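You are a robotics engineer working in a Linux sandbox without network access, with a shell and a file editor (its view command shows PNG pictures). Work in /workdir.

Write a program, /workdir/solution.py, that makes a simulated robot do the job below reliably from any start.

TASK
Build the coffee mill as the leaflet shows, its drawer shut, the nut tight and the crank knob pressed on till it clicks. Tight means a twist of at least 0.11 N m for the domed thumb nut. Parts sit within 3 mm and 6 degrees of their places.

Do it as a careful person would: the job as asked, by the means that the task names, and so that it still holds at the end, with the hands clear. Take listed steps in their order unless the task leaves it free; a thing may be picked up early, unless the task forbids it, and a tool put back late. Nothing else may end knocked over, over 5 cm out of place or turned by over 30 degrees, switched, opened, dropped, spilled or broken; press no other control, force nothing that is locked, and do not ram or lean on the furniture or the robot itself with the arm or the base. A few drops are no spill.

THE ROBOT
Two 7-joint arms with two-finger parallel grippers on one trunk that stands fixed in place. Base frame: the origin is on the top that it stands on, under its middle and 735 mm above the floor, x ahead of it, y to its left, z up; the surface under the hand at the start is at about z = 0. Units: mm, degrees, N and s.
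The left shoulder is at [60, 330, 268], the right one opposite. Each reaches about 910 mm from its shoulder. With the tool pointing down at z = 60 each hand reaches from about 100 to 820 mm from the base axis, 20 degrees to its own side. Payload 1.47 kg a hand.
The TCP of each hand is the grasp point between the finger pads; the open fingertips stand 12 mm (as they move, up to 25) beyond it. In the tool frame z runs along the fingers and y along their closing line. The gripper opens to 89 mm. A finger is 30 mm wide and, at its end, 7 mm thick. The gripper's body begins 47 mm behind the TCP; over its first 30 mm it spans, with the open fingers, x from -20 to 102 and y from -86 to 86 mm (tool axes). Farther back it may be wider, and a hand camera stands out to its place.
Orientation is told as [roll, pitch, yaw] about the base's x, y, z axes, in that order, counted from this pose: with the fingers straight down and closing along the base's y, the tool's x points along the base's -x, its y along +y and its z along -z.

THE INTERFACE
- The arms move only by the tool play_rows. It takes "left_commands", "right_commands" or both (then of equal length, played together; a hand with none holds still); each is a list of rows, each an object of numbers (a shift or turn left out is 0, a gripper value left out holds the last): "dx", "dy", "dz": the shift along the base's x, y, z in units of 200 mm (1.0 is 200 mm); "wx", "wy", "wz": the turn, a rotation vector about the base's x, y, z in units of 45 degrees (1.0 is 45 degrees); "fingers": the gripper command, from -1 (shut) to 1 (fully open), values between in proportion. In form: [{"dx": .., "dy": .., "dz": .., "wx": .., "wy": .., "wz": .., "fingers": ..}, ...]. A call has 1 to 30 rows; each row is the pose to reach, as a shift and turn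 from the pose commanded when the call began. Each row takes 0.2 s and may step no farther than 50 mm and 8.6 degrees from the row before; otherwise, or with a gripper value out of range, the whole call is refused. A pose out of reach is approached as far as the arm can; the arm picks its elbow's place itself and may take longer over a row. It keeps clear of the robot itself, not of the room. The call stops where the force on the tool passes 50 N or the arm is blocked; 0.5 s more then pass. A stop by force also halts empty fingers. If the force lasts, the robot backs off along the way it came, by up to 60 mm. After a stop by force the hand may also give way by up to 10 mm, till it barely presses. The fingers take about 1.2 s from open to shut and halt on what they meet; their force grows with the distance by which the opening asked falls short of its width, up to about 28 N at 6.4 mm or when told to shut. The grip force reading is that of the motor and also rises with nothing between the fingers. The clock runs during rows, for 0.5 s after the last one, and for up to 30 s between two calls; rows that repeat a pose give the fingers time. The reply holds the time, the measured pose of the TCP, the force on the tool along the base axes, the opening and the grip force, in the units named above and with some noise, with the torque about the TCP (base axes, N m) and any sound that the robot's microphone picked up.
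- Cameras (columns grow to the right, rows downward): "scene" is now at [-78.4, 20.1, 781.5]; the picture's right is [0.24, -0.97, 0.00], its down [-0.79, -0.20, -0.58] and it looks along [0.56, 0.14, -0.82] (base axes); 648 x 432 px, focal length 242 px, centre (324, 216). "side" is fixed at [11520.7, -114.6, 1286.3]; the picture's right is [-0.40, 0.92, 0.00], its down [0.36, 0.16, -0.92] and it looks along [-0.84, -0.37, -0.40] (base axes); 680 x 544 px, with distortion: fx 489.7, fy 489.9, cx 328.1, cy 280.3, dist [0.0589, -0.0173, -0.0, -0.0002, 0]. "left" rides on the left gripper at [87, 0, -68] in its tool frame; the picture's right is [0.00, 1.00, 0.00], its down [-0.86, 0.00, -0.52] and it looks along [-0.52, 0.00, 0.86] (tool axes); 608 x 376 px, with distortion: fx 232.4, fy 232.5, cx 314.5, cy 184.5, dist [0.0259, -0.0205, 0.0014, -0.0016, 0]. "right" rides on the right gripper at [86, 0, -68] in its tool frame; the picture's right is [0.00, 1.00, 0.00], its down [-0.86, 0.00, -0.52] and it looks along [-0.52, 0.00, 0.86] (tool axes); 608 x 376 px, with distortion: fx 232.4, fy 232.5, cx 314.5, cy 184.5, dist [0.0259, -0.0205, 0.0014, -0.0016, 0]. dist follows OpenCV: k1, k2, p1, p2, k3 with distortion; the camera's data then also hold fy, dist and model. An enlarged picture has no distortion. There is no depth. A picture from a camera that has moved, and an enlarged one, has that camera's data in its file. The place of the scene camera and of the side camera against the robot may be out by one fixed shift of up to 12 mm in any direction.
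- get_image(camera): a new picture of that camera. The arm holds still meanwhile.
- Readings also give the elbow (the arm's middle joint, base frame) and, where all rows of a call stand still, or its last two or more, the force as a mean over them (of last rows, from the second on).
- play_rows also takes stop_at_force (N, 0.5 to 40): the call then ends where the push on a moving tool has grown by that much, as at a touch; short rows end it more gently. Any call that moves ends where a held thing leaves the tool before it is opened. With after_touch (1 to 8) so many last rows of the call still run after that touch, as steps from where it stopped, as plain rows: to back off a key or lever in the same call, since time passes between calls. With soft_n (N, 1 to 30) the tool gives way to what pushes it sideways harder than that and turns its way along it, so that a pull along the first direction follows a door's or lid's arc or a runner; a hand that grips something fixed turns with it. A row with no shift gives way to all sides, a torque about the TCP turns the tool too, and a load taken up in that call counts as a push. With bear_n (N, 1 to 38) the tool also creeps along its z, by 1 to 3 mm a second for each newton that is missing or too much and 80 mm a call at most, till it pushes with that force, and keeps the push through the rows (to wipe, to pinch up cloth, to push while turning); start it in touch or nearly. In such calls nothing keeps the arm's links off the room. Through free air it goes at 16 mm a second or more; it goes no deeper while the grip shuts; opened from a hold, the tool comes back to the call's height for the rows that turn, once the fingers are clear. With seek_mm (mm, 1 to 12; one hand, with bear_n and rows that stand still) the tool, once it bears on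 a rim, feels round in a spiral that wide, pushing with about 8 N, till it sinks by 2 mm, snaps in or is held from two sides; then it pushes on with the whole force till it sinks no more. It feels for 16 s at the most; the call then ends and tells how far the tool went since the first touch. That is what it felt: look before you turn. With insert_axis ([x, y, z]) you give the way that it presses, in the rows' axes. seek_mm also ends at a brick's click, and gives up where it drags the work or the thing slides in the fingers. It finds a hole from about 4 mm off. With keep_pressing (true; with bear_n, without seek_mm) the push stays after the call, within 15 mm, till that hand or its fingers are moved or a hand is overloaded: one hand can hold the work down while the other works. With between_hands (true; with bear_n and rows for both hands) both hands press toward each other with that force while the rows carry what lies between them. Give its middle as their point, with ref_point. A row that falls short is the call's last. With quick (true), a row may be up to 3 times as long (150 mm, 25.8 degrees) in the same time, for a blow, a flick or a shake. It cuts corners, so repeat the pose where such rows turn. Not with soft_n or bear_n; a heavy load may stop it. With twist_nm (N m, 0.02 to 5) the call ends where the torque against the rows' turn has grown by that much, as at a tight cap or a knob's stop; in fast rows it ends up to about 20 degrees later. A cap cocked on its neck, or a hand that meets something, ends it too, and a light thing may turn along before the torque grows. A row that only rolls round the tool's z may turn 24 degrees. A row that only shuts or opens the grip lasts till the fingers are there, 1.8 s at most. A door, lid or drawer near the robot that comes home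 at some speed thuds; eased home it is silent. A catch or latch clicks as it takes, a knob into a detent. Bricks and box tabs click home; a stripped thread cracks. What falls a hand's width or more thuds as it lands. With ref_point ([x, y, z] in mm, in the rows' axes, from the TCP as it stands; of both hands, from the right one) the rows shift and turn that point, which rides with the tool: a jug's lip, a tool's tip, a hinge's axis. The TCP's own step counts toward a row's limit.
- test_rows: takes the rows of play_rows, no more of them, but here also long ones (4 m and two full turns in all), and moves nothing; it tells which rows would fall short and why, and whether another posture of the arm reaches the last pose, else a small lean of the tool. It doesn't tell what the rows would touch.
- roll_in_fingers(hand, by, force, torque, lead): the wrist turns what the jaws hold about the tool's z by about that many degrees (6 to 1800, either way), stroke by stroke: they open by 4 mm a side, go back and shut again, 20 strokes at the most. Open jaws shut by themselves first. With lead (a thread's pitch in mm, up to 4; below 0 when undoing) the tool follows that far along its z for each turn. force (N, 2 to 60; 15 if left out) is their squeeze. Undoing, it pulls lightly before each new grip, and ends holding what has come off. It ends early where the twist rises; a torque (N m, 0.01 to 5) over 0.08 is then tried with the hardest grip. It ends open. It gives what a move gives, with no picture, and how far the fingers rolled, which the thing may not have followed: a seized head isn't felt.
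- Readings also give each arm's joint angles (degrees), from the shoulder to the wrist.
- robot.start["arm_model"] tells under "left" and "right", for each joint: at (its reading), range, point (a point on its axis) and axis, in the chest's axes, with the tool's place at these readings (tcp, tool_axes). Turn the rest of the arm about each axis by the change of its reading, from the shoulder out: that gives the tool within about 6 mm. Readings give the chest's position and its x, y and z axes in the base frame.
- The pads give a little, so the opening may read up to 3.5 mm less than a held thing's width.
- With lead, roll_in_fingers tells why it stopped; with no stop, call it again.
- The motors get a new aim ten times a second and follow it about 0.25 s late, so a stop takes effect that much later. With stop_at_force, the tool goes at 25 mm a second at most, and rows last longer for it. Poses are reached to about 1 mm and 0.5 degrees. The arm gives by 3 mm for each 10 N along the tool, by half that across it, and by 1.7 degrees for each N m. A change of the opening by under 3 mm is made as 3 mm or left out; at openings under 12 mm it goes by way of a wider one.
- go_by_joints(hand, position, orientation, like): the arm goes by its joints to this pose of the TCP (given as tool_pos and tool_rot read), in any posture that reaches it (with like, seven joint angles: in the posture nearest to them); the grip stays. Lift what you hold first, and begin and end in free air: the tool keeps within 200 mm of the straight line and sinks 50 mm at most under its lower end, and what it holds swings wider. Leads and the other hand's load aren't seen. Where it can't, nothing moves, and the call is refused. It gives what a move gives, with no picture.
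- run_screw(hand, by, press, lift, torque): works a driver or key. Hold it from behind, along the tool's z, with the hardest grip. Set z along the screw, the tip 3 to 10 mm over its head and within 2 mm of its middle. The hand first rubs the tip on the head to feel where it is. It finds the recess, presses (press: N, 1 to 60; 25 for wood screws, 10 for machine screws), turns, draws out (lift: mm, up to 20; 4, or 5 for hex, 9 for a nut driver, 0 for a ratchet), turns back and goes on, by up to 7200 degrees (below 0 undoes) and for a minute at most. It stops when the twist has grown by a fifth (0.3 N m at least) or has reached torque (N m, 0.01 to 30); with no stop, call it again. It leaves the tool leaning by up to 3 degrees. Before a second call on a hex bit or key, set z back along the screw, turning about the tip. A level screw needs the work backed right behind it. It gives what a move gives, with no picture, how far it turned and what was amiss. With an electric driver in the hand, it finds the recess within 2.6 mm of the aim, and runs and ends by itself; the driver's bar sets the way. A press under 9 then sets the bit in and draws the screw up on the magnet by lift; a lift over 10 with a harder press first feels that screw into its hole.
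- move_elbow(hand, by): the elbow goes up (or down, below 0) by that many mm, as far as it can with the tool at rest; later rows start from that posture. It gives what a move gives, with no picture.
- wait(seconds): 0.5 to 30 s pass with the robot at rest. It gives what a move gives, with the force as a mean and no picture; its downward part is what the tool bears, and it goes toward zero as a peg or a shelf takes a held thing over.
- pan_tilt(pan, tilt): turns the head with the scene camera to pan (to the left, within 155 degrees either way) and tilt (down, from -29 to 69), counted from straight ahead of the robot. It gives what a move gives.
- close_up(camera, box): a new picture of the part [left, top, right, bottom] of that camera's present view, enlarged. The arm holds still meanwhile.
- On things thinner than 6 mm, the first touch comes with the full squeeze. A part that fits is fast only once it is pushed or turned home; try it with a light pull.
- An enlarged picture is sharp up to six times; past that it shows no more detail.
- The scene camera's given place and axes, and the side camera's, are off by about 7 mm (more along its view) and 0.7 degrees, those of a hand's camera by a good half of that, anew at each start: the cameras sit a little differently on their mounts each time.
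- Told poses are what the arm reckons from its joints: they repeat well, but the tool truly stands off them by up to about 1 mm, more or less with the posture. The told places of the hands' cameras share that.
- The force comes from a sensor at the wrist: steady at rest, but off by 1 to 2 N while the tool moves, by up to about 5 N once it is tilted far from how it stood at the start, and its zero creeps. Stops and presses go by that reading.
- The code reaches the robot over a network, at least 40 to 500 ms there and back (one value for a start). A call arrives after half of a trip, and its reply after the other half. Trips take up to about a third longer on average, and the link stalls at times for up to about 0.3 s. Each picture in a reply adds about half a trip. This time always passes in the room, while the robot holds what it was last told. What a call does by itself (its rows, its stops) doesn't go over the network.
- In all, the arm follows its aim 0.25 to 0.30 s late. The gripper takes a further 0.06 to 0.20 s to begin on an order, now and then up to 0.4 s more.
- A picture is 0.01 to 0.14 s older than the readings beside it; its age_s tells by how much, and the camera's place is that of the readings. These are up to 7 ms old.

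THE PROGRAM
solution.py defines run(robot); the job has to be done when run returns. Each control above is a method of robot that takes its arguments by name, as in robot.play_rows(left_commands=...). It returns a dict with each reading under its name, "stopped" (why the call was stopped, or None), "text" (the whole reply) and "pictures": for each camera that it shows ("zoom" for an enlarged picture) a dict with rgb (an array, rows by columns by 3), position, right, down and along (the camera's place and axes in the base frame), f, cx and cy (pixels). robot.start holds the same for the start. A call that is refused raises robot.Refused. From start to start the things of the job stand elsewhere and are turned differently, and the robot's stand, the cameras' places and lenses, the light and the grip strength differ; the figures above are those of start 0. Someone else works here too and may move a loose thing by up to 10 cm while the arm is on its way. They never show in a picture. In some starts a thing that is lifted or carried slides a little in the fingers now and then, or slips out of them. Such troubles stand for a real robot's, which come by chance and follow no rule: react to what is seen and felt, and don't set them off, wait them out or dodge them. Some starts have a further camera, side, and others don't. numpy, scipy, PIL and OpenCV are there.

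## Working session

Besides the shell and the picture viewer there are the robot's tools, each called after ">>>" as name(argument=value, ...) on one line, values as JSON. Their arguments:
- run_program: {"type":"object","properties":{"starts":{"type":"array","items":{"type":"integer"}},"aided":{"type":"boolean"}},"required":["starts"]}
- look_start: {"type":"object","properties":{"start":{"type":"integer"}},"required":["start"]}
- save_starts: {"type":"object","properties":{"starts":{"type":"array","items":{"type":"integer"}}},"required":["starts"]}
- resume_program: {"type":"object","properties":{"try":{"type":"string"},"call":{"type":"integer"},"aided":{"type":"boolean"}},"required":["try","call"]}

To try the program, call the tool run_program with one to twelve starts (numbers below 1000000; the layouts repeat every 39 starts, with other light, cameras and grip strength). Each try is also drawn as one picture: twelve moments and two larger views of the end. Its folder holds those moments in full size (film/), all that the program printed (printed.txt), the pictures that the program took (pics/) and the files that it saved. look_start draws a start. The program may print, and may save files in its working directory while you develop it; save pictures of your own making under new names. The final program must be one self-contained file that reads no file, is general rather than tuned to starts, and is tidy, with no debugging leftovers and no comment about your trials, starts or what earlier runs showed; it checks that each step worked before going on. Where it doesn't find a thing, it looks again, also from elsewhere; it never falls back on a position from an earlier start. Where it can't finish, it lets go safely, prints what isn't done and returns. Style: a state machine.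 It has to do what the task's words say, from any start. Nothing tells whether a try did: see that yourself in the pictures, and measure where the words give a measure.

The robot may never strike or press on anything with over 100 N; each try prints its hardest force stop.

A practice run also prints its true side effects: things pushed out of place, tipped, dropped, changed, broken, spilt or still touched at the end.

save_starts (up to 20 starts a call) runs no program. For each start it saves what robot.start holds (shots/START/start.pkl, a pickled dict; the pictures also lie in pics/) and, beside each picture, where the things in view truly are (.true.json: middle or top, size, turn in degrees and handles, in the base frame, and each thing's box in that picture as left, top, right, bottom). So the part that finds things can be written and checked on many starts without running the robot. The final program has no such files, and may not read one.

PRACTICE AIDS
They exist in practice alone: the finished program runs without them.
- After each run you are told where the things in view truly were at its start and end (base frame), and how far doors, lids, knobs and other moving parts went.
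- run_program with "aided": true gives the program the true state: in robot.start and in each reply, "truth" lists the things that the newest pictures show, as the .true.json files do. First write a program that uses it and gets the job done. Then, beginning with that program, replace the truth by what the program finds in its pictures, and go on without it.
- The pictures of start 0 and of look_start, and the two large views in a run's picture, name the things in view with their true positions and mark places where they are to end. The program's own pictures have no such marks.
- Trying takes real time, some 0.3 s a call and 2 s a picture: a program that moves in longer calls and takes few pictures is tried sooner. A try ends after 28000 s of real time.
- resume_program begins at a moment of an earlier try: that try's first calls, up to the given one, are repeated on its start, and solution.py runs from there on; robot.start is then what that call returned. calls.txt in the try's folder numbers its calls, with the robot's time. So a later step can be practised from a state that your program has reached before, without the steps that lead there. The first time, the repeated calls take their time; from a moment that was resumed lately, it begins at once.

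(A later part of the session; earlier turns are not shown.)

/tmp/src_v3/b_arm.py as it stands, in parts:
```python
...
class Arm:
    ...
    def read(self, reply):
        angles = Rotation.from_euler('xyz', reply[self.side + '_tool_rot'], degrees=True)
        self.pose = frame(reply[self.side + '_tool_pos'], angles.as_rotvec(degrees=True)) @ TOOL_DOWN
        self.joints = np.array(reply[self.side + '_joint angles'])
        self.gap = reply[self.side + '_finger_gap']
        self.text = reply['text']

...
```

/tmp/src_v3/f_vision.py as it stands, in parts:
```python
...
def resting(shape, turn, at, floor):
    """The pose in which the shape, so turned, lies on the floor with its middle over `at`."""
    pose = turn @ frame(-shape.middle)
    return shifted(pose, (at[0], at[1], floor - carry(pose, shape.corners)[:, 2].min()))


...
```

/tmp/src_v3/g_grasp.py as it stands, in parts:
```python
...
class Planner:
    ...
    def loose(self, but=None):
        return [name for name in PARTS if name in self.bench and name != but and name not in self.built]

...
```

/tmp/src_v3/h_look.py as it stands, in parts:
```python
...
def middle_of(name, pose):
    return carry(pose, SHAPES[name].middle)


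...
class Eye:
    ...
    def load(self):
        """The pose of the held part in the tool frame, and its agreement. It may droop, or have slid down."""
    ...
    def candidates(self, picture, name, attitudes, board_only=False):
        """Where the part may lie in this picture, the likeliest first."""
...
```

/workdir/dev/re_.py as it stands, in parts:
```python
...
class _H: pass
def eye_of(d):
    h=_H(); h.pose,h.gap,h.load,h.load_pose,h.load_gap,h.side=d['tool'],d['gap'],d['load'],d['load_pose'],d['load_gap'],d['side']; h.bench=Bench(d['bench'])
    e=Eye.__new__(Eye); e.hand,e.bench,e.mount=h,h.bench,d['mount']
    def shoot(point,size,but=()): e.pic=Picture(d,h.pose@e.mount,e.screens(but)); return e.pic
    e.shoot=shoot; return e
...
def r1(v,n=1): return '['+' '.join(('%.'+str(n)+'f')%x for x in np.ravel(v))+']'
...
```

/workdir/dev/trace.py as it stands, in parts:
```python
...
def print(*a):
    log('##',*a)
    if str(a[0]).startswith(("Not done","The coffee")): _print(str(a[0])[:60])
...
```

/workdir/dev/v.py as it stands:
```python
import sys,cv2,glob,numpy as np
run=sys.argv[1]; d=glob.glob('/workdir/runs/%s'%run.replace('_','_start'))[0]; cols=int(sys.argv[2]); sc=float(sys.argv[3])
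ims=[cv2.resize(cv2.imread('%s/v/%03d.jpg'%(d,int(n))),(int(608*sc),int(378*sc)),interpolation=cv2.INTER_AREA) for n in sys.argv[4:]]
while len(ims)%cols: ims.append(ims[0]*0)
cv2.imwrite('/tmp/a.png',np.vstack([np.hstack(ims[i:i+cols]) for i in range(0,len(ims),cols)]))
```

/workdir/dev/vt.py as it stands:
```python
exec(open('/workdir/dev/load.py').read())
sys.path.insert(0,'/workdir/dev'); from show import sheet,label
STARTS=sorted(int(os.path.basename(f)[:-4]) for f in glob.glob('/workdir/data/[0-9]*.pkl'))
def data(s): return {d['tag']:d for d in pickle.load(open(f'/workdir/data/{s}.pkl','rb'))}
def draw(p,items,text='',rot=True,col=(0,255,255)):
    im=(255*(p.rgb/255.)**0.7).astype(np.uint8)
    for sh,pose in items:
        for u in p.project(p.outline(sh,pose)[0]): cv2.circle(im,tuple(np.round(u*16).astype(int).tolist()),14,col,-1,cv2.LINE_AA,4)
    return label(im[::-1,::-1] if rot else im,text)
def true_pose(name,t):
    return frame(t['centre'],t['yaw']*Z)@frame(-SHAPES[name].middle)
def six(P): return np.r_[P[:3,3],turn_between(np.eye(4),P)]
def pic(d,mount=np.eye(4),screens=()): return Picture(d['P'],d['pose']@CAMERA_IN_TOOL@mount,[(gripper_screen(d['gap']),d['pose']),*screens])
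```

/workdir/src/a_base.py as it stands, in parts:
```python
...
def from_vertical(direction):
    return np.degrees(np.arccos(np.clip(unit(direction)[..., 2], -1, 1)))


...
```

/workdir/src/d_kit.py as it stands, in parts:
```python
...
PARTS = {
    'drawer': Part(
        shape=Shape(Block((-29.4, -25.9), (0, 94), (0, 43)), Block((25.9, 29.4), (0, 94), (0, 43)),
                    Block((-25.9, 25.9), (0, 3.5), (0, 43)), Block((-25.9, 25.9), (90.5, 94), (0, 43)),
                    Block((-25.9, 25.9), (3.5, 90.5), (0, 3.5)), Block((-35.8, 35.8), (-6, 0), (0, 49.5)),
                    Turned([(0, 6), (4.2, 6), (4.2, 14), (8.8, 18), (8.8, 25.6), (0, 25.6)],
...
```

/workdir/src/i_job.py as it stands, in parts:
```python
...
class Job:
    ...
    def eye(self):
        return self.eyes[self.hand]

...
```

```bash
cd /workdir && sed -n 1,200p runs/057_start627/log.txt | grep -v " play\| go_b" | cut -c1-190 | awk 'NR<45 || NR>125'
```

```text
FIND_BOARD None call 0 t0 real 0 cpu 1
FIND_CASE None call 6 t10 real 16 cpu 4
  P2 case case 0.96 [544.8 -153.6 9.0] y0.1 t0.0  | err [-0.2 -0.9 0.0] true y0.0 t0 0.9s
SURVEY None call 12 t20 real 32 cpu 6
  P3 board rim 0.88 [544.9 -105.4 9.0] y0.2 t0.0  1.3s
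  survey drawer [402 -257] spindle [385 -106] cone [264 -115] ring burr [385 -355] hopper [714 -131] lid [882 -68] crank [534 -362] nut [794 -191] knob [600 -269]
CHOOSE None call 24 t41 real 98 cpu 49
PLAN None call 24 t41 real 98 cpu 49
LOCATE setting ring call 24 t41 real 98 cpu 49
  P7 candidates setting ring 0.86 [315 -393 17] t90 0.85 [438 -393 17] t90 0.84 [348 -393 17] t90 0.64 [462 -384 26] t90 true [532.0, -378.0, 13.0] 0
  P8 loose setting ring 0.65 [309.4 -395.7 17.0] y-88.8 t90.1  | err [-222.6 -13.6 4.0] true y11.0 t0 0.9s
  P9 loose setting ring 0.66 [444.2 -395.4 17.0] y-93.2 t90.1  | err [-87.9 -13.3 4.0] true y11.0 t0 0.8s
  P10 loose setting ring 0.60 [343.5 -395.7 17.0] y-88.6 t90.1  | err [-188.6 -13.6 4.0] true y11.0 t0 0.8s
  P11 loose setting ring 0.79 [457.1 -379.4 26.0] y-92.4 t90.0  | err [-74.9 -5.5 13.0] true y11.0 t0 0.8s
  P13 loose setting ring 0.50 [454.0 -380.0 9.0] y127.2 t96.3  | err [-78.0 -6.1 -4.5] true y11.0 t0 0.8s
  P14 loose setting ring 0.55 [440.6 -401.1 59.1] y104.8 t88.6  | err [-91.4 -19.0 46.2] true y11.0 t0 0.8s
  P15 candidates setting ring 0.82 [414 -393 17] t90 0.82 [594 -392 17] t90 0.81 [699 -392 17] t90 0.59 [606 -383 26] t90 true [532.0, -378.0, 13.0] 0
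  P16 loose setting ring 0.63 [420.1 -395.6 17.0] y-93.9 t90.1  | err [-111.9 -13.5 4.0] true y11.0 t0 0.9s
  P17 loose setting ring 0.46 [592.1 -387.0 17.0] y-88.4 t89.9  | err [60.1 -13.1 4.0] true y11.0 t0 0.8s
  P18 loose setting ring 0.58 [694.1 -395.1 17.0] y-88.6 t90.1  | err [162.1 -13.0 4.0] true y11.0 t0 0.8s
  P19 loose setting ring 0.77 [606.2 -379.2 26.0] y-93.2 t90.0  | err [74.2 -5.3 13.0] true y11.0 t0 0.8s
  P20 loose setting ring 0.64 [414.4 -395.4 26.0] y-88.7 t90.1  | err [-117.7 -13.3 13.0] true y11.0 t0 0.7s
  P21 loose setting ring 0.46 [593.5 -386.8 26.0] y-90.4 t89.9  | err [61.5 -12.9 13.0] true y11.0 t0 0.8s
  P22 loose setting ring 0.41 [676.7 -386.7 26.0] y-88.1 t89.9  | err [144.7 -12.8 13.0] true y11.0 t0 0.9s
  P24 loose setting ring 0.33 [607.3 -378.2 26.0] y-102.0 t90.0  | err [75.5 -4.3 13.0] true y11.0 t0 0.9s
  P25 loose setting ring 0.34 [598.8 -378.1 26.0] y-81.6 t90.0  | err [67.0 -4.2 13.0] true y11.0 t0 0.9s
  P26 loose setting ring 0.31 [591.3 -378.3 26.0] y-78.4 t90.0  | err [59.4 -4.4 13.0] true y11.0 t0 1.0s
  P27 candidates setting ring 0.60 [557 -208 124] t90 0.51 [420 -285 26] t90 0.48 [390 -288 26] t90 0.47 [545 -157 111] t0 true [532.0, -378.0, 13.0] 0
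  P28 loose setting ring 0.43 [559.6 -204.8 124.0] y126.5 t90.0  | err [27.6 169.1 111.0] true y11.0 t0 0.9s
  P29 loose setting ring 0.63 [420.9 -278.6 26.0] y-91.9 t90.0  | err [-110.5 95.4 13.0] true y11.0 t0 0.9s
  P30 loose setting ring 0.64 [382.7 -283.6 26.0] y-86.9 t90.0  | err [-148.6 90.3 13.0] true y11.0 t0 0.8s
  P31 loose setting ring 0.51 [542.4 -164.9 157.0] y0.3 t17.3  | err [9.9 212.0 147.9] true y11.0 t0 0.8s
  P33 loose setting ring 0.32 [399.2 -290.2 80.3] y103.4 t104.2  | err [-132.4 83.9 66.3] true y11.0 t0 0.9s
  P34 candidates setting ring 0.68 [-37 -31 17] t90 0.67 [-55 -19 17] t90 0.63 [-46 -25 17] t90 0.49 [413 -228 26] t90 true [532.0, -378.0, 13.0] 0
  P35 loose setting ring 0.54 [-43.1 -40.9 17.0] y-129.5 t90.0  | err [-572.9 340.5 4.0] true y11.0 t0 0.9s
  P36 loose setting ring 0.47 [-51.8 -25.8 17.0] y-123.5 t90.0  | err [-581.6 355.7 4.0] true y11.0 t0 0.9s
  P37 loose setting ring 0.51 [-40.1 -23.5 17.0] y66.3 t90.0  | err [-574.5 351.2 4.0] true y11.0 t0 0.8s
  P38 loose setting ring 0.31 [416.5 -218.5 27.1] y-20.1 t89.3  | err [-115.3 155.4 14.2] true y11.0 t0 0.9s
  P39 candidates setting ring 0.53 [683 -161 26] t90 0.48 [848 -250 26] t90 0.46 [705 -380 26] t90 0.43 [723 -392 17] t90 true [532.0, -378.0, 13.0] 0
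  P40 loose setting ring 0.24 [689.3 -154.8 26.0] y50.7 t90.0  | err [154.7 220.1 13.0] true y11.0 t0 0.9s
  P41 loose setting ring 0.79 [844.7 -249.3 25.3] y-27.2 t83.3  | err [316.7 128.7 12.8] true y11.0 t0 0.8s
  P42 loose setting ring 0.43 [709.6 -374.5 26.0] y-89.8 t90.0  | err [177.4 -0.6 13.0] true y11.0 t0 0.9s
  P43 loose setting ring 0.36 [726.0 -393.7 17.0] y92.4 t90.0  | err [194.2 -11.6 4.0] true y11.0 t0 0.7s
  P45 loose setting ring 0.64 [835.2 -242.2 43.0] y-37.3 t72.3  | err [307.1 135.8 31.2] true y11.0 t0 1.7s
PICK crank call 308 t596 real 902 cpu 274
  P133 loose crank 0.76 [560.7 -337.0 9.0] y-140.2 t0.0  | err [-1.9 -1.7 -8.5] true y-140.0 t10 1.0s
## PICK: the crank is not as it was seen
RECOVER crank call 312 t619 real 923 cpu 276
REVIEW crank call 312 t619 real 923 cpu 276
  P134 loose drawer 0.79 [368.4 -260.0 8.9] y-85.1 t0.2  | err [0.4 0.0 -0.3] true y-85.0 t0 1.0s
  P135 loose ring burr 0.86 [385.9 -355.9 9.0] y-2.6 t0.1  | err [0.9 0.1 -0.0] true y-93.0 t0 0.6s
  P136 loose knob 0.97 [617.3 -273.4 17.5] y163.3 t77.4  | err [1.9 0.5 0.3] true y-113.0 t77 0.9s
CHOOSE crank call 319 t624 real 938 cpu 279
PLAN crank call 319 t624 real 938 cpu 279
LOCATE crank call 319 t624 real 938 cpu 279
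  P137 candidates crank 0.79 [354 -384 20] t90 0.78 [678 -383 20] t90 0.78 [369 -402 11] t90 0.78 [360 -384 20] t90 true [533.0, -360.0, 30.0] 10
  P138 loose crank 0.55 [307.0 -395.3 20.0] y0.5 t90.1  | err [-187.6 -22.5 -10.0] true y-140.0 t10 1.0s
  P139 loose crank 0.47 [632.9 -394.2 20.0] y0.2 t90.1  | err [138.4 -21.6 -10.0] true y-140.0 t10 0.8s
  P140 loose crank 0.50 [404.7 -387.5 11.0] y-180.0 t89.9  | err [-166.8 -40.0 -19.0] true y-140.0 t10 0.9s
  P141 loose crank 0.54 [393.7 -394.9 20.0] y179.8 t90.1  | err [-177.8 -22.3 -10.0] true y-140.0 t10 0.9s
  P143 loose crank 0.50 [391.4 -391.8 23.8] y-180.0 t104.0  | err [-180.2 -19.7 -8.9] true y-140.0 t10 0.8s
  P144 loose crank 0.41 [326.5 -381.3 14.5] y-3.0 t30.0  | err [-168.3 -29.6 -4.7] true y-140.0 t10 0.9s
  P145 loose crank 0.51 [312.9 -384.9 19.7] y0.8 t75.6  | err [-181.6 -36.5 -5.5] true y-140.0 t10 0.9s
  P146 loose crank 0.59 [325.5 -392.3 22.6] y0.3 t104.4  | err [-169.0 -20.0 -9.9] true y-140.0 t10 0.8s
  P147 candidates crank 0.78 [354 -384 20] t90 0.78 [363 -402 11] t90 0.78 [372 -402 11] t90 0.77 [363 -384 20] t90 true [533.0, -360.0, 30.0] 10
  P148 loose crank 0.54 [307.8 -395.0 20.0] y0.5 t90.1  | err [-186.8 -22.2 -10.0] true y-140.0 t10 0.7s
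  P149 loose crank 0.47 [396.8 -387.2 11.0] y-179.9 t89.9  | err [-174.7 -39.8 -19.0] true y-140.0 t10 0.9s
  P150 loose crank 0.49 [327.2 -387.6 11.0] y0.4 t89.9  | err [-167.2 -39.8 -19.0] true y-140.0 t10 0.9s
  P151 loose crank 0.57 [401.1 -394.8 20.0] y-179.8 t90.1  | err [-170.5 -22.4 -10.0] true y-140.0 t10 1.0s
  P152 loose crank 0.65 [562.1 -335.9 11.6] y-139.9 t7.5  | err [1.2 0.5 -1.0] true y-140.0 t10 1.6s
  P153 loose crank 0.93 [563.1 -335.2 9.0] y-139.9 t0.0  | err [0.6 -0.1 -8.5] true y-140.0 t10 1.7s
```

```bash
cd /workdir && python3 dev/v.py 057_627 2 1.0 7 133 152 41; ls runs | grep -E "start(3|42|81)$"; ls shots | tr '\n' ' '; grep -h "crank" shots/3/pics/*scene*.true.json | head -3
```

```text
027_start3
034_start3
0 1 10 11 12 13 14 15 16 17 18 19 2 20 21 22 23 24 25 26 27 28 29 3 30 31 32 33 34 35 36 37 38 39 4 5 6 7 8 9 {"time_s": 0.0, "things": [{"name": "grounds drawer", "centre": [402.0, -257.0, 34.0], "size": [72.0, 120.0, 50.0], "yaw": -85.0, "tilt": 0, "foot_top_z": [9.0, 59.0], "box": [328, 204, 360, 241]}, {"name": "mill spindle", "centre": [385.0, -108.0, 73.0], "size": [22.0, 22.0, 125.0], "yaw": 0.0, "tilt": 0, "foot_top_z": [11.0, 136.0], "box": [297, 221, 305, 245]}, {"name": "cone burr", "centre": [265.0, -116.0, 22.0], "size": [27.0, 26.0, 25.0], "yaw": 136.0, "tilt": 0, "foot_top_z": [9.0, 34.0], "box": [311, 271, 320, 282]}, {"name": "ring burr", "centre": [385.0, -356.0, 24.0], "size": [40.0, 40.0, 30.0], "yaw": -93.0, "tilt": 0, "foot_top_z": [9.0, 39.0], "box": [367, 214, 380, 228]}, {"name": "bean hopper", "centre": [714.0, -131.0, 31.0], "size": [91.0, 91.0, 44.0], "yaw": 163.0, "tilt": 0, "foot_top_z": [9.0, 53.0], "box": [269, 156, 294, 176]}, {"name": "copper hopper lid", "centre": [882.0, -69.0, 21.0], "size": [92.0, 88.0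, 24.0], "yaw": 126.0, "tilt": 0, "foot_top_z": [9.0, 33.0], "box": [249, 141, 269, 156]}, {"name": "setting ring", "centre": [532.0, -378.0, 13.0], "size": [34.0, 34.0, 8.0], "yaw": 11.0, "tilt": 0, "foot_top_z": [9.0, 18.0]}, {"name": "mill crank", "centre": [533.0, -360.0, 30.0], "size": [99.0, 22.0, 26.0], "yaw": -140.0, "tilt": 10, "foot_top_z": [9.0, 51.0], "box": [344, 183, 370, 196]}, {"name": "domed thumb nut", "centre": [796.0, -190.0, 19.0], "size": [23.0, 23.0, 20.0], "yaw": 98.0, "tilt": 0, "foot_top_z": [9.0, 29.0], "box": [289, 151, 295, 158]}, {"name": "wooden crank knob", "centre": [599.0, -269.0, 21.0], "size": [27.0, 26.0, 36.0], "yaw": -113.0, "tilt": 77, "foot_top_z": [0.0, 42.0], "box": [323, 178, 331, 188]}, {"name": "inlaid mill case", "centre": [545.0, -152.0, 58.0], "size": [124.0, 118.0, 98.0], "yaw": 0.0, "tilt": 0, "foot_top_z": [9.0, 107.0], "box": [277, 169, 322, 222]}, {"name": "coffee mill leaflet", "centre": [545.0, 63.0, 142.0], "size": [420.0, 193.0, 265.0], "yaw": 0.0, "tilt": 0, "foot_top_z": [9.0, 274.0], "box": [196, 172, 282, 285]}, {"name": "coffee mill board", "centre": [545.0, -108.0, 14.0], "size": [780.0, 560.0, 27.0], "yaw": 0.0, "tilt": 0, "foot_top_z": [0.0, 27.0], "box": [207, 127, 416, 351]}]}
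```

View /tmp/a.png

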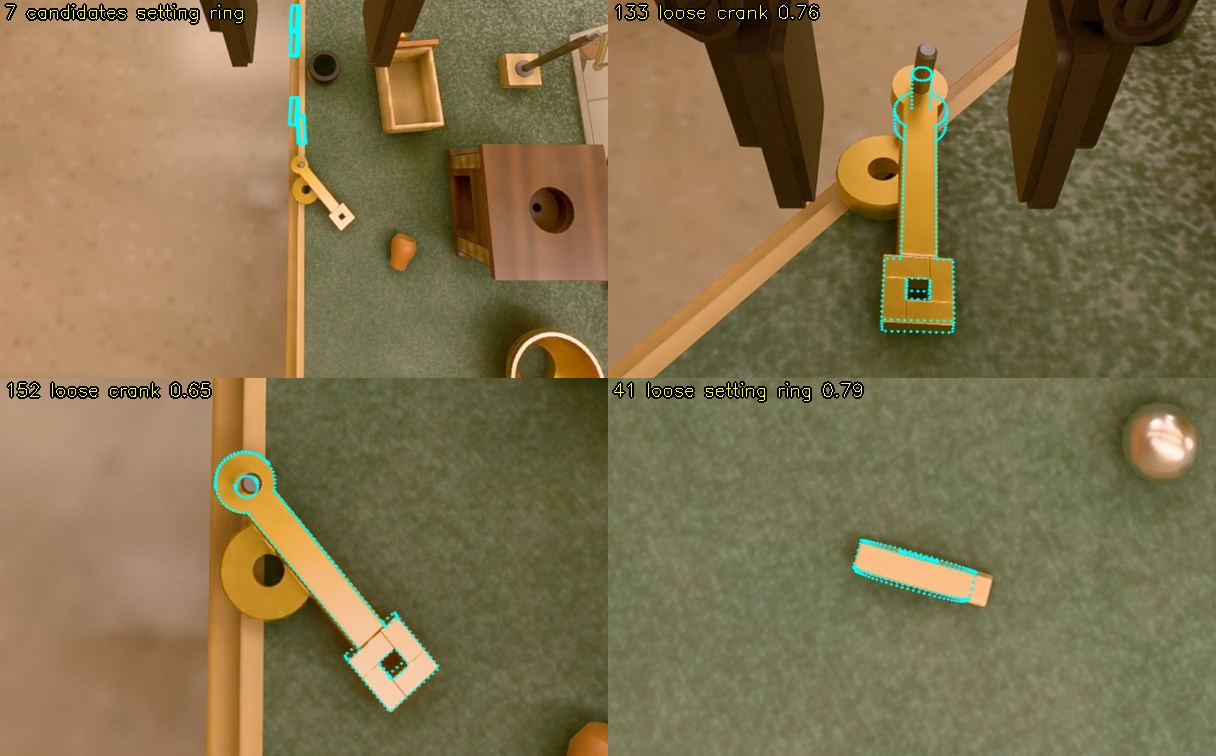

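```bash
cd /workdir && cat src/f_vision.py; cat dev/re_.py
```

```text
# ---------------------------------------------------------------- pictures

LYING = (3, 3, 0.1, 0.1, 0.1, 5)
LEANING = (4, 4, 5, 12, 12, 6)


def sample(image, pixels):
    """The image's values at pixels of the shape (rows, columns, 2)."""
    return cv2.remap(image, pixels.astype(np.float32), None, cv2.INTER_LINEAR, borderMode=cv2.BORDER_REPLICATE)


def blurred(image, sigma):
    return cv2.GaussianBlur(image, (0, 0), sigma)


class Picture:
    """An undistorted picture, taken from `pose`. `screens` are shapes, with their poses, that may hide things."""

    def __init__(self, data, pose, screens=()):
        self.rgb, self.pose, self.screens = data['rgb'].astype(np.float32), pose, list(screens)
        self.focal, self.centre = data['f'], np.array([data['cx'], data['cy']]) - 0.5
        self.shades = blurred(np.sqrt(self.rgb + 4), 0.8)

    def project(self, points):
        local = carry(inverse(self.pose), points)
        return self.focal * local[..., :2] / np.maximum(local[..., 2:], 1) + self.centre

    def contains(self, pixels, margin=4):
        return ((pixels > margin) & (pixels < np.array(self.rgb.shape[1::-1]) - margin)).all(-1)

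    def scale(self, point):
        """Pixels to the millimetre at this point."""
        return self.focal / norm(point - self.pose[:3, 3])

    def shows(self, points):
        shown = self.contains(self.project(points))
        for shape, pose in self.screens:
            local, eye = carry(inverse(pose), points), carry(inverse(pose), self.pose[:3, 3])
            near = shown & (norm(np.cross(unit(local - eye), shape.middle - eye)) < shape.radius)
            if near.any():
                shown[near] = ~shape.hides(eye, local[near])
        return shown

    def covered(self, height):
        """The pixels that show a screen which stands higher than that."""
        cover = np.zeros(self.rgb.shape[:2], np.uint8)
        cover[0, 0] = 1
        for screen, pose in self.screens:
            for corners in (carry(pose, solid.corners) for solid in screen.solids):
                if corners[:, 2].max() > height:
                    cv2.fillConvexPoly(cover, cv2.convexHull(self.project(corners).astype(np.int32)), 1)
        return cover > 0

    def outline(self, shape, pose):
        """The samples of the outline that are in view, and the edges' runs there."""
        points, runs = shape.outline(carry(inverse(pose), self.pose[:3, 3]))
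        points, runs = carry(pose, points), runs @ pose[:3, :3].T
        shown = self.shows(points)
        return points[shown], runs[shown]

    def normals(self, points, runs):
        """The normals of these runs in the picture, and their lengths in pixels."""
        runs = self.project(points + runs / 2) - self.project(points - runs / 2)
        return unit(runs) @ [[0, -1], [1, 0]], norm(runs)

    def contrast(self, points, normals, lengths, reach):
        """The strength of the edge across each normal, at whole pixels from -reach to reach."""
        steps, tangents = np.arange(-reach - 1, reach + 2), normals @ [[0, 1], [-1, 0]]
        lines = self.project(points)[:, None] + normals[:, None] * steps[:, None]
        along = (tangents * np.maximum(lengths, 4)[:, None])[:, None]
        shades = np.mean([sample(self.shades, lines + share * along) for share in (-0.5, -0.25, 0, 0.25, 0.5)], 0)
        return norm(shades[:, 2:] - shades[:, :-2])

    @cached_property
    def tints(self):
        """Hue (red over green) and lightness against those of the felt, which is the greenest thing in view."""
        logs = np.log(blurred(self.rgb, 1.3) + 6)
        hue, light = logs[..., 0] - logs[..., 1], logs[..., 1]
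        felt = hue <= np.percentile(hue, 6)
        return np.dstack([hue - np.median(hue[felt]), light - np.median(light[felt])])

    @cached_property
    def whiteness(self):
        return np.log(blurred(self.rgb[..., 2], 1.0) + 20)

    def tone_map(self, tone):
        """How well each pixel suits a part of this tone; from 0 to 1."""
        hue, light = self.tints[..., 0], self.tints[..., 1]
        warm, dark = np.clip((hue - 0.12) / 0.1, 0, 1), np.clip((-light - 0.3) / 0.3, 0, 1)
        pale = warm * np.clip((0.6 - hue) / 0.15, 0, 1)
        return {'warm': warm, 'red': np.clip((hue - 0.4) / 0.15, 0, 1), 'dark': np.maximum(dark, 0.5 * pale),
                'steel': np.maximum(pale, 0.6 * dark)}[tone]

    def edge_maps(self, slack):
        """For eight directions of the normal, how clear an edge lies within `slack` pixels; from 0 to 1."""
        across, down = (cv2.Sobel(self.shades, -1, *order, scale=0.25) for order in ((1, 0), (0, 1)))
        disc, maps = cv2.getStructuringElement(cv2.MORPH_ELLIPSE, (2 * int(slack) + 1,) * 2), []
        offsets = np.mgrid[-6:7, -6:7]
        for angle in np.arange(8) * np.pi / 8:
            cos, sin = np.cos(angle), np.sin(angle)
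            streak = np.exp(-(offsets[1] * cos + offsets[0] * sin) ** 2 / 0.6 - (offsets ** 2).sum(0) / 18)
            normal, tangent = (norm(cv2.filter2D(slope, -1, streak / streak.sum()))
                               for slope in (across * cos + down * sin, down * cos - across * sin))
            clear = np.clip((normal - 1.5 * tangent - 0.3) / 0.9, 0, 1).astype(np.float32)
            maps.append(blurred(cv2.dilate(clear, disc), 0.4 + 0.4 * slack))
        return np.array(maps)

    def pixels(self, points, shifts):
        """Row and column of each point after each shift; the picture's corner stands for all that is outside."""
        local = np.float32(carry(inverse(self.pose), points)) + np.float32(shifts @ self.pose[:3, :3])[:, None]
        columns, rows = (self.focal * local[..., i] / local[..., 2] + float(self.centre[i] + 0.5) for i in (0, 1))
        inside = (rows >= 0) & (rows < self.rgb.shape[0]) & (columns >= 0) & (columns < self.rgb.shape[1])
        return (rows * inside).astype(int), (columns * inside).astype(int)

    def likeness(self, maps, points, runs, shifts):
        """How well the edge maps match an outline after each shift."""
        normals, lengths = self.normals(points, runs)
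        directions = np.round(heading(normals) / 22.5).astype(int) % 8
        return maps[(directions, *self.pixels(points, shifts))] @ lengths / (lengths.sum() + 1e-6)

    def mirror_likeness(self, pose, shifts):
        """How well the picture shows the nut's dome after each shift."""
        centre = carry(pose, DOME_CENTRE)
        view = unit(self.pose[:3, 3] - centre)
        side = unit(np.cross(view, X))
        axes = np.array([side, np.cross(view, side), view])
        return np.maximum(self.mirrored_felt(centre, axes, shifts), self.mirrored_lamps(centre, axes, shifts))

    def mirrored_felt(self, centre, axes, shifts):
        """A dome on the felt is green where it mirrors the felt, and only there."""
        disc = grid(*[np.linspace(-1.35, 1.35, 19)] * 2) @ axes[:2]
        disc, view = disc[norm(disc) < 1.36], axes[2]
        facing = np.sqrt(np.maximum(1 - norm(disc) ** 2, 0))
        rise = 2 * facing * (disc[:, 2] + facing * view[2]) - view[2]
        shines = np.clip(rise / 0.3 + 1.5, 0, 1)
        seen = np.clip((self.tints[..., 0][self.pixels(centre + DOME_RADIUS * disc, shifts)] - 0.15) / 0.12, 0, 1)
        return 1.1 * seen @ (shines / shines.sum() - (1 - shines) / (1 - shines).sum())

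    def mirrored_lamps(self, centre, axes, shifts):
        """Wherever a dome stands, it is whiter than all round it where it mirrors the ceiling."""
        spot = centre + DOME_RADIUS * unit(axes[2] + Z)
        circle = np.array([spin[:2, 0] for spin in over(Z, *range(0, 360, 30))]) @ axes[:2]
        inner, outer = (self.whiteness[self.pixels(spot + ring, shifts)]
                        for ring in (np.vstack([2.2 * circle[::2], 4.4 * circle[1::2]]), 12 * circle))
        peak = np.sort(inner, 1)[:, 6:].mean(1)
        return np.minimum(1.15 * (peak - outer.max(1)), 0.65 * (inner.mean(1) - outer.mean(1))).clip(max=0.85)

    def agreement(self, shape, pose):
        """The share of the visible outline that lies on edges of the picture; rare directions count for more."""
        points, runs = self.outline(shape, pose)
        normals, lengths = self.normals(points, runs)
        if not len(points):
            return 0.0
        near = int(0.35 * self.scale(pose[:3, 3])) + 1
        strength = self.contrast(points, normals, lengths, 3 * near + 2)
        on_edge = strength[:, 2 * near + 2:4 * near + 3].max(1)
        directions = np.round(heading(normals) / 45).astype(int) % 4
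        weights = lengths / np.sqrt(np.bincount(directions, lengths)[directions] + 1e-6)
        return np.clip((on_edge - 1.2 * np.median(strength, 1) - 0.1) / 0.4, 0, 1) @ weights / weights.sum()

    def edge_errors(self, shape, pose, reach):
        """How far the picture's edges lie off the outline, in pixels: the points, the errors, their weights and
        how they change with a shift of each point."""
        points, runs = self.outline(shape, pose)
        normals, lengths = self.normals(points, runs)
        if not len(points):
            return points, lengths, lengths, points
        reach = int(reach * self.scale(pose[:3, 3])) + 3
        strength = self.contrast(points, normals, lengths, reach)
        before, middle, after = strength[:, :-2], strength[:, 1:-1], strength[:, 2:]
        steps = np.arange(1 - reach, reach)
        peaks = np.where((middle > before) & (middle >= after), middle, 0)
        best = np.arange(len(points)), (np.minimum(peaks, 3) * np.exp(-(steps / reach) ** 2)).argmax(1)
        bend = (before - 2 * middle + after)[best]
        errors = steps[best[1]] + np.clip((before - after)[best] / (2 * bend - 1e-9), -1, 1)
        weights = np.clip((peaks[best] - 0.25) / 1.2, 0, 1) * np.minimum(lengths / 8, 1)
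        local = carry(inverse(self.pose), points)
        slopes = np.c_[normals, -(normals * local[:, :2]).sum(1) / local[:, 2]] * self.focal / local[:, 2:]
        return points, errors, weights, slopes @ self.pose[:3, :3].T


def pose_rates(pose, points, slopes):
    """How edge errors change with a shift and a turn (degrees) of the pose along and about its own axes."""
    return np.hstack([slopes @ pose[:3, :3], np.radians(np.cross(points - pose[:3, 3], slopes)) @ pose[:3, :3]])


def robust_step(rates, errors, weights, spread, offset, width):
    """The change of the parameters that explains most errors, held to a prior that lies `offset` behind."""
    step, stiffness = np.zeros(len(spread)), 1 / np.square(spread)
    for _ in range(6):
        trust = weights / (1 + ((errors - rates @ step) / width) ** 2)
        normal = rates.T @ (rates * trust[:, None]) + np.diag(stiffness)
        step = np.linalg.solve(normal, rates.T @ (trust * errors) - stiffness * offset)
    return step


def fit(shape, pose, picture, spread, about=None, reaches=(2, 1.5, 1, 0.6, 0.4)):
    """Moves the shape onto the picture's edges. It may be off by `spread`, along and about the axes of `about`."""
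    about = frame(carry(pose, shape.middle)) if about is None else about
    within, moved = inverse(about) @ pose, np.zeros(6)
    for reach in reaches:
        points, errors, weights, slopes = picture.edge_errors(shape, about @ within, reach)
        width = 0.6 + 0.25 * reach * picture.scale(pose[:3, 3])
        step = robust_step(pose_rates(about, points, slopes), errors, weights, spread, moved, width)
        about, moved = about @ frame(step[:3], step[3:]), moved + step
    return about @ within


def seek(picture, shape, poses, shifts, spread, about=None):
    """The pose that fits best, sought at all shifts from each of the poses, and its agreement with the picture."""
    maps, found = picture.edge_maps(0.9 * picture.scale(poses[0][:3, 3])), []
    for pose in poses:
        points, runs = picture.outline(shape, pose)
        if len(points):
            every = slice(None, None, len(points) // 150 + 1)
            match = picture.likeness(maps, points[every], runs[every], shifts)
            found.append((match.max(), shifted(pose, shifts[match.argmax()])))
    fits = [fit(shape, pose, picture, spread, about) for _, pose in sorted(found, key=lambda entry: -entry[0])[:2]]
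    rated = [(pose, picture.agreement(shape, pose)) for pose in fits]
    return max(rated, key=lambda entry: entry[1], default=(poses[0], 0.0))


def seek_mirror(picture, shape, pose, reach):
    """Like `seek`, for the nut: it is found by what it mirrors. From close by its edges tell its place and attitude;
    they are faint when it stands."""
    shifts = square(reach, 0.5)
    match = picture.mirror_likeness(pose, shifts)
    pose = shifted(pose, shifts[match.argmax()])
    if match.max() < 0.45:
        return pose, 0.0
    yaws = [0] if abs(pose[2, 2]) > 0.9 else range(0, 360, 15)
    poses = [turned_about(pose, carry(pose, shape.middle), yaw * Z) for yaw in yaws]
    fitted, agreement = seek(picture, shape, poses, square(6, 1), LYING)
    if pose[2, 2] < 0.9:
        return fitted, agreement
    return (pose, min(match.max(), 1)) if picture.scale(pose[:3, 3]) < 5 else (fitted, min(agreement + 0.15, 1))


def resting(shape, turn, at, floor):
    """The pose in which the shape, so turned, lies on the floor with its middle over `at`."""
    pose = turn @ frame(-shape.middle)
    return shifted(pose, (at[0], at[1], floor - carry(pose, shape.corners)[:, 2].min()))


def grid(*axes):
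    return np.stack(np.meshgrid(*axes, indexing='ij'), -1).reshape(-1, len(axes))


def square(reach, step, height=0.0):
    """Shifts over a level square, and up and down by `height`."""
    steps, levels = (step * np.arange(-int(far / step), int(far / step) + 1) for far in (reach, height))
    return grid(steps, steps, levels)


def find_board(picture):
    """The board's pose, from its felt and the easel's place on it; and how well that fits, from 0 to 1."""
    xs, ys, near = np.arange(0, 1300, 5), np.arange(-800, 800, 5), np.arange(-520, 521, 5)
    pixels = picture.project(grid(xs, ys, [BOARD_HEIGHT])).reshape(len(xs), len(ys), 2)
    green = np.clip(2 - sample(picture.tints[..., 0], pixels) / 0.08, -1, 1) * picture.contains(pixels)
    found = []
    for yaw in range(0, 360, 2):
        local = carry(spun(-yaw * Z), grid(near, near, [0]))[:, :2]
        outside = box_distance(local, BOARD_HALF)
        easel = box_distance(local - ON_BOARD['easel'][:2, 3] - (0, 90), (212, 90)) < 0
        pattern = np.select([easel, outside < 0, outside < 40], [-1.0, 1.0, -1.0]) * np.where(outside > -40, 2, 1)
        kernel = pattern.reshape(len(near), -1) / np.abs(pattern).sum()
        match = cv2.filter2D(green, -1, kernel, borderType=cv2.BORDER_CONSTANT)
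        row, column = np.unravel_index(match.argmax(), match.shape)
        found.append((match.max(), xs[row], ys[column], yaw))
    match, x, y, yaw = max(found)
    return frame((x, y, BOARD_HEIGHT), yaw * Z), match


def search(picture, part, turns, places, floor, by_tone=True):
    """Matches and poses, the best first, of a part that lies at one of the places in one of the turns."""
    shape, slack = part.shape, 1.6 * picture.scale(np.r_[places.mean(0), floor])
    maps = np.vstack([picture.edge_maps(slack), np.maximum(picture.tone_map(part.tone), not by_tone)[None]])
    maps[:, picture.covered(floor + (1 if part.is_mirror else 0.2))] = 0.3
    probes = [shape.middle] if part.is_mirror else shape.skin[:30]
    tiles, found = np.round(places / 90), []
    for tile in np.unique(tiles, axis=0):
        offsets = np.c_[places - 90 * tile, np.zeros(len(places))][(tiles == tile).all(1)]
        for turn in turns:
            pose = resting(part.shape, turn, 90 * tile, floor)
            suits = maps[8][picture.pixels(carry(pose, probes), offsets)].mean(1)
            shifts, suits = offsets[suits > 0.4], suits[suits > 0.4]
            if not len(shifts):
                continue
            if part.is_mirror:
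                match = picture.mirror_likeness(pose, shifts)
            else:
                points, runs = shape.sketch(carry(inverse(pose), picture.pose[:3, 3]))
                match = picture.likeness(maps, carry(pose, points), runs @ pose[:3, :3].T, shifts) * np.sqrt(suits)
            found.append((match.max(), shifted(pose, shifts[match.argmax()])))
    return sorted(found, key=lambda entry: -entry[0])
exec(open('/workdir/dev/vt.py').read())
class _H: pass
def eye_of(d):
    h=_H(); h.pose,h.gap,h.load,h.load_pose,h.load_gap,h.side=d['tool'],d['gap'],d['load'],d['load_pose'],d['load_gap'],d['side']; h.bench=Bench(d['bench'])
    e=Eye.__new__(Eye); e.hand,e.bench,e.mount=h,h.bench,d['mount']
    def shoot(point,size,but=()): e.pic=Picture(d,h.pose@e.mount,e.screens(but)); return e.pic
    e.shoot=shoot; return e
def recs(pat,method,name=None):
    for f in sorted(glob.glob('/workdir/runs/%s/k/*.pkl'%pat)):
        d=pickle.load(open(f,'rb'))
        if d.get('method')==method and (name is None or d['name'] in name.split(',')): d['id']=f.split('/')[-3].replace('start','')+':'+f[-7:-4]; yield d
def r1(v,n=1): return '['+' '.join(('%.'+str(n)+'f')%x for x in np.ravel(v))+']'
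def err(d,world):
    T=d['truth'].get(d['name'])
    return '' if not T else '%s tilt %.1f/%s yaw %.1f/%s'%(r1(middle_of(d['name'],world)-T['centre']),from_vertical(world[:3,2]),T['tilt'],heading(world[:3,0]),T['yaw'])
```

```bash
cd /workdir && grep "loose crank" runs/057_start627/log.txt | awk '{e=$0; sub(/.*err \[/,"",e); split(e,a," "); if (a[1]^2+a[2]^2<100) print}' | cut -c1-130 | head -70
```

```text
  P133 loose crank 0.76 [560.7 -337.0 9.0] y-140.2 t0.0  | err [-1.9 -1.7 -8.5] true y-140.0 t10 1.0s
  P152 loose crank 0.65 [562.1 -335.9 11.6] y-139.9 t7.5  | err [1.2 0.5 -1.0] true y-140.0 t10 1.6s
  P153 loose crank 0.93 [563.1 -335.2 9.0] y-139.9 t0.0  | err [0.6 -0.1 -8.5] true y-140.0 t10 1.7s
  P154 loose crank 0.53 [561.2 -333.4 14.5] y-140.2 t30.0  | err [2.6 -2.9 -4.7] true y-140.0 t10 1.7s
  P156 loose crank 0.73 [563.6 -338.9 10.5] y-137.7 t24.8  | err [-0.7 -0.3 -5.2] true y-140.0 t10 0.9s
  P157 loose crank 0.68 [563.4 -339.0 10.8] y-138.1 t24.8  | err [-0.9 -0.2 -4.6] true y-140.0 t10 0.9s
  P158 loose crank 0.74 [563.2 -337.5 14.5] y-135.4 t30.0  | err [-1.6 -0.1 -4.7] true y-140.0 t10 0.9s
  P159 loose crank 0.69 [507.6 -391.7 14.5] y44.0 t30.0  | err [-2.0 -0.4 -4.7] true y-140.0 t10 1.0s
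  P160 loose crank 0.57 [503.7 -388.9 20.0] y48.8 t90.0  | err [5.5 -8.1 -10.0] true y-140.0 t10 0.8s
  P162 loose crank 0.76 [563.2 -337.5 14.5] y-135.4 t30.0  | err [-1.7 -0.1 -4.7] true y-140.0 t10 1.6s
  P163 loose crank 0.68 [562.7 -336.7 9.0] y-136.5 t0.0  | err [1.8 -3.2 -8.5] true y-140.0 t10 2.0s
  P164 loose crank 0.46 [511.0 -339.8 74.8] y-44.0 t61.8  | err [-1.2 -0.3 16.7] true y-140.0 t10 1.7s
  P166 loose crank 0.91 [562.8 -336.0 9.0] y-138.5 t0.0  | err [1.0 -1.5 -8.5] true y-140.0 t10 0.9s
  P167 loose crank 0.49 [500.6 -392.5 14.9] y42.0 t10.8  | err [-4.9 -4.7 -4.4] true y-140.0 t10 1.1s
  P168 loose crank 0.55 [559.0 -330.2 20.0] y-136.9 t90.0  | err [6.4 -5.7 -10.0] true y-140.0 t10 0.9s
  P171 loose crank 0.69 [563.3 -338.8 10.9] y-138.3 t24.3  | err [-1.0 0.1 -4.4] true y-140.0 t10 1.0s
  P172 loose crank 0.69 [563.3 -338.7 11.0] y-138.3 t24.3  | err [-1.0 0.1 -4.4] true y-140.0 t10 0.9s
  P173 loose crank 0.73 [563.2 -337.2 14.5] y-135.5 t30.0  | err [-1.6 0.2 -4.7] true y-140.0 t10 0.8s
  P174 loose crank 0.70 [507.5 -391.4 14.5] y43.8 t30.0  | err [-2.0 -0.2 -4.7] true y-140.0 t10 0.9s
  P175 loose crank 0.59 [503.6 -388.5 20.0] y48.6 t90.0  | err [5.4 -7.8 -10.0] true y-140.0 t10 0.8s
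  P178 loose crank 0.70 [565.5 -336.8 14.5] y-135.6 t30.0  | err [0.5 0.7 -4.7] true y-140.0 t10 0.9s
  P180 loose crank 0.33 [500.3 -380.6 20.0] y43.8 t90.0  | err [3.7 -2.9 -10.0] true y-140.0 t10 0.7s
  P183 loose crank 0.74 [563.2 -337.7 14.5] y-135.5 t30.0  | err [-1.7 -0.2 -4.7] true y-140.0 t10 0.7s
  P184 loose crank 0.69 [563.6 -339.1 10.5] y-138.1 t24.7  | err [-0.8 -0.3 -5.0] true y-140.0 t10 0.8s
  P185 loose crank 0.74 [563.2 -337.5 14.5] y-135.5 t30.0  | err [-1.6 -0.1 -4.7] true y-140.0 t10 0.9s
  P186 loose crank 0.69 [507.5 -391.7 14.5] y43.9 t30.0  | err [-2.1 -0.5 -4.7] true y-140.0 t10 0.9s
  P187 loose crank 0.58 [503.8 -389.0 20.0] y48.9 t90.0  | err [5.6 -8.2 -10.0] true y-140.0 t10 0.8s
  P198 loose crank 0.70 [561.7 -337.4 10.3] y-139.8 t10.0  | err [0.2 0.1 -1.8] true y-140.0 t10 0.9s
  P199 loose crank 0.70 [561.6 -337.8 10.7] y-139.8 t10.0  | err [0.1 -0.3 -1.3] true y-140.0 t10 1.7s
  P203 loose crank 0.68 [562.0 -337.5 11.8] y-139.8 t10.2  | err [0.5 0.0 -0.2] true y-140.0 t10 1.4s
  P204 loose crank 0.66 [562.0 -337.4 11.6] y-139.8 t10.2  | err [0.5 0.1 -0.5] true y-140.0 t10 0.9s
  P205 loose crank 0.43 [563.9 -339.1 15.7] y-141.0 t10.5  | err [1.0 -0.9 2.2] true y-140.0 t10 1.0s
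  P206 loose crank 0.53 [566.9 -333.6 14.5] y-148.7 t30.0  | err [4.2 1.0 -4.7] true y-140.0 t10 0.8s
  P208 loose crank 0.53 [506.4 -386.1 20.0] y35.7 t90.0  | err [-2.6 6.6 -10.0] true y-140.0 t10 1.0s
  P210 loose crank 0.67 [562.0 -337.4 11.7] y-139.8 t10.1  | err [0.5 0.1 -0.4] true y-140.0 t10 1.9s
  P216 loose crank 0.49 [561.7 -336.7 9.0] y-135.6 t0.1  | err [1.1 -3.7 -8.5] true y-140.0 t10 1.0s
  P217 loose crank 0.54 [568.0 -333.8 9.8] y-137.3 t15.0  | err [4.7 2.6 -7.4] true y-140.0 t10 1.6s
  P221 loose crank 0.61 [568.3 -331.7 9.1] y-139.4 t0.1  | err [6.1 3.2 -8.5] true y-140.0 t10 1.6s
  P222 loose crank 0.62 [568.3 -331.7 9.0] y-139.4 t0.1  | err [6.1 3.2 -8.5] true y-140.0 t10 0.9s
  P223 loose crank 0.56 [560.3 -337.2 18.7] y-139.3 t8.8  | err [-1.9 -0.3 4.8] true y-140.0 t10 0.9s
  P224 loose crank 0.45 [510.7 -385.8 14.5] y42.8 t30.0  | err [1.7 4.9 -4.7] true y-140.0 t10 0.9s
  P227 loose crank 0.62 [568.3 -331.7 9.0] y-139.4 t0.1  | err [6.0 3.2 -8.5] true y-140.0 t10 1.7s
  P228 loose crank 0.40 [557.5 -340.7 9.0] y-139.8 t0.0  | err [-4.9 -5.6 -8.5] true y-140.0 t10 1.4s
  P229 loose crank 0.45 [549.0 -336.5 67.0] y-129.3 t45.2  | err [-8.5 -3.2 18.9] true y-140.0 t10 1.7s
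  P231 loose crank 0.70 [561.8 -333.5 14.5] y-142.9 t30.0  | err [1.9 -1.8 -4.7] true y-140.0 t10 0.8s
  P232 loose crank 0.60 [501.0 -380.5 14.5] y37.7 t30.0  | err [2.3 -1.9 -4.7] true y-140.0 t10 0.9s
  P235 loose crank 0.70 [562.6 -334.8 14.5] y-144.6 t30.0  | err [1.8 -2.2 -4.7] true y-140.0 t10 1.8s
  P236 loose crank 0.52 [496.3 -382.5 14.5] y36.6 t30.0  | err [-2.0 -4.5 -4.7] true y-140.0 t10 1.4s
  P237 loose crank 0.38 [579.3 -358.7 73.2] y-160.8 t65.3  | err [9.1 -0.2 27.3] true y-140.0 t10 1.6s
  P239 loose crank 0.67 [558.4 -332.6 14.5] y-141.6 t30.0  | err [-1.0 -1.4 -4.7] true y-140.0 t10 0.9s
  P240 loose crank 0.74 [560.8 -335.3 9.0] y-144.7 t0.0  | err [-3.6 2.4 -8.5] true y-140.0 t10 0.8s
  P241 loose crank 0.53 [563.9 -336.1 14.5] y-142.6 t30.0  | err [-3.5 5.5 -4.7] true y-140.0 t10 0.8s
  P242 loose crank 0.67 [558.3 -332.5 14.5] y-141.6 t30.0  | err [-1.0 -1.3 -4.7] true y-140.0 t10 0.7s
  P243 loose crank 0.54 [569.7 -342.7 20.0] y-147.8 t90.0  | err [-2.6 7.3 -10.0] true y-140.0 t10 0.9s
  P244 loose crank 0.53 [565.4 -336.0 20.0] y-147.8 t90.0  | err [6.5 -7.1 -10.0] true y-140.0 t10 0.9s
  P245 loose crank 0.43 [563.6 -365.2 51.9] y-170.5 t59.9  | err [-6.1 -1.4 5.1] true y-140.0 t10 1.8s
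  P246 loose crank 0.75 [560.8 -335.3 9.0] y-144.7 t0.0  | err [-3.6 2.4 -8.5] true y-140.0 t10 1.5s
  P247 loose crank 0.37 [517.0 -377.8 23.3] y9.8 t60.3  | err [8.2 -3.7 22.6] true y-140.0 t10 1.7s
  P249 loose crank 0.71 [566.4 -333.2 9.0] y-138.7 t0.0  | err [4.4 1.4 -8.5] true y-140.0 t10 0.7s
  P250 loose crank 0.49 [505.6 -387.1 9.0] y42.0 t0.0  | err [1.3 -1.3 -8.5] true y-140.0 t10 0.9s
  P254 loose crank 0.72 [563.5 -339.0 10.7] y-138.3 t24.4  | err [-0.8 -0.1 -4.4] true y-140.0 t10 0.9s
  P255 loose crank 0.72 [563.4 -339.0 10.8] y-138.3 t24.3  | err [-0.8 -0.1 -4.3] true y-140.0 t10 0.9s
  P256 loose crank 0.77 [563.2 -337.6 14.5] y-135.2 t30.0  | err [-1.6 -0.3 -4.7] true y-140.0 t10 0.8s
  P257 loose crank 0.69 [507.6 -391.7 14.5] y43.8 t30.0  | err [-1.9 -0.5 -4.7] true y-140.0 t10 0.8s
  P258 loose crank 0.58 [503.7 -388.6 20.0] y48.5 t90.0  | err [5.6 -8.0 -10.0] true y-140.0 t10 0.8s
  P260 loose crank 0.73 [561.5 -337.1 12.7] y-139.8 t8.9  | err [-0.2 0.1 -0.0] true y-140.0 t10 1.0s
  P280 loose crank 0.68 [561.9 -336.3 11.6] y-139.9 t8.5  | err [1.1 0.4 -0.4] true y-140.0 t10 1.7s
  P281 loose crank 0.92 [562.9 -335.6 9.0] y-139.9 t0.0  | err [0.4 -0.4 -8.5] true y-140.0 t10 1.5s
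  P282 loose crank 0.52 [504.7 -384.8 10.7] y40.2 t11.8  | err [-1.7 -1.6 0.6] true y-140.0 t10 1.6s
  P284 loose crank 0.71 [563.8 -339.0 10.6] y-137.8 t24.7  | err [-0.5 -0.5 -5.1] true y-140.0 t10 0.7s
```

```bash
cd /workdir && cat > /tmp/q.py <<'E'
exec(open('/workdir/dev/re_.py').read())
def rec(n,run='057_start627'): return pickle.load(open('/workdir/runs/%s/k/%03d.pkl'%(run,n),'rb'))
name='setting ring'; part=PARTS[name]
for n in (7,15):
    d=rec(n); e=eye_of(d); pic=e.shoot(0,0)
    c=e.candidates(pic,name,part.attitudes[:1])
    for m,p in c[:4]:
        q,a=e.loose(name,p,5)
        print(n,'%.2f'%m,r1(middle_of(name,p)),'%.2f'%a,r1(middle_of(name,q)),from_vertical(q[:3,2]))
crank=rec(7)['bench']['crank']
P=resting(part.shape,np.eye(4),(532,-378),9)
for n in (152,133,156,198):
  for known in (0,1):
    d=rec(n); e=eye_of(d); e.bench.pop('crank',None); e.bench.pop(name,None)
    if known: e.bench['crank']=crank
    q,a=e.loose(name,P,5); print(n,known,'%.2f'%a,r1(middle_of(name,q)),from_vertical(q[:3,2]))
E
python3 /tmp/q.py
```

```text
7 0.53 [530.9 -377.4 13.1] 0.88 [532.1 -376.8 13.1] 9.161273689305592e-05
7 0.51 [541.8 -156.6 111.1] 0.50 [547.1 -156.7 111.4] 12.945893609357379
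7 0.26 [586.9 -198.6 111.1] 0.37 [587.0 -198.1 111.1] 0.0006682517471680177
7 0.25 [377.0 -116.9 13.1] 0.55 [376.8 -115.6 13.1] 0.0006330361684362026
15 0.50 [541.8 -156.6 111.1] 0.48 [546.9 -155.6 111.1] 0.0020933955277952
15 0.50 [530.9 -377.4 13.1] 0.87 [532.2 -377.0 13.1] 0.0001914814632893517
15 0.26 [377.0 -116.9 13.1] 0.55 [376.9 -115.8 13.1] 0.0006543694628823075
15 0.24 [586.9 -198.6 111.1] 0.37 [587.2 -198.5 111.1] 0.0001297455065312569
152 0 0.64 [532.8 -377.3 13.1] 0.003911243864375646
152 1 0.77 [532.8 -377.3 13.1] 0.0039208888000427785
133 0 0.54 [531.7 -377.8 13.1] 0.01415210033501297
133 1 0.63 [531.7 -377.8 13.1] 0.01448901484811427
156 0 0.55 [531.4 -377.9 13.1] 0.018776683494832556
156 1 0.68 [532.3 -378.7 11.3] 2.6254799098380466
198 0 0.85 [532.0 -378.8 13.1] 0.004223626944452063
198 1 0.89 [531.9 -378.7 13.1] 0.011595587891158634
```

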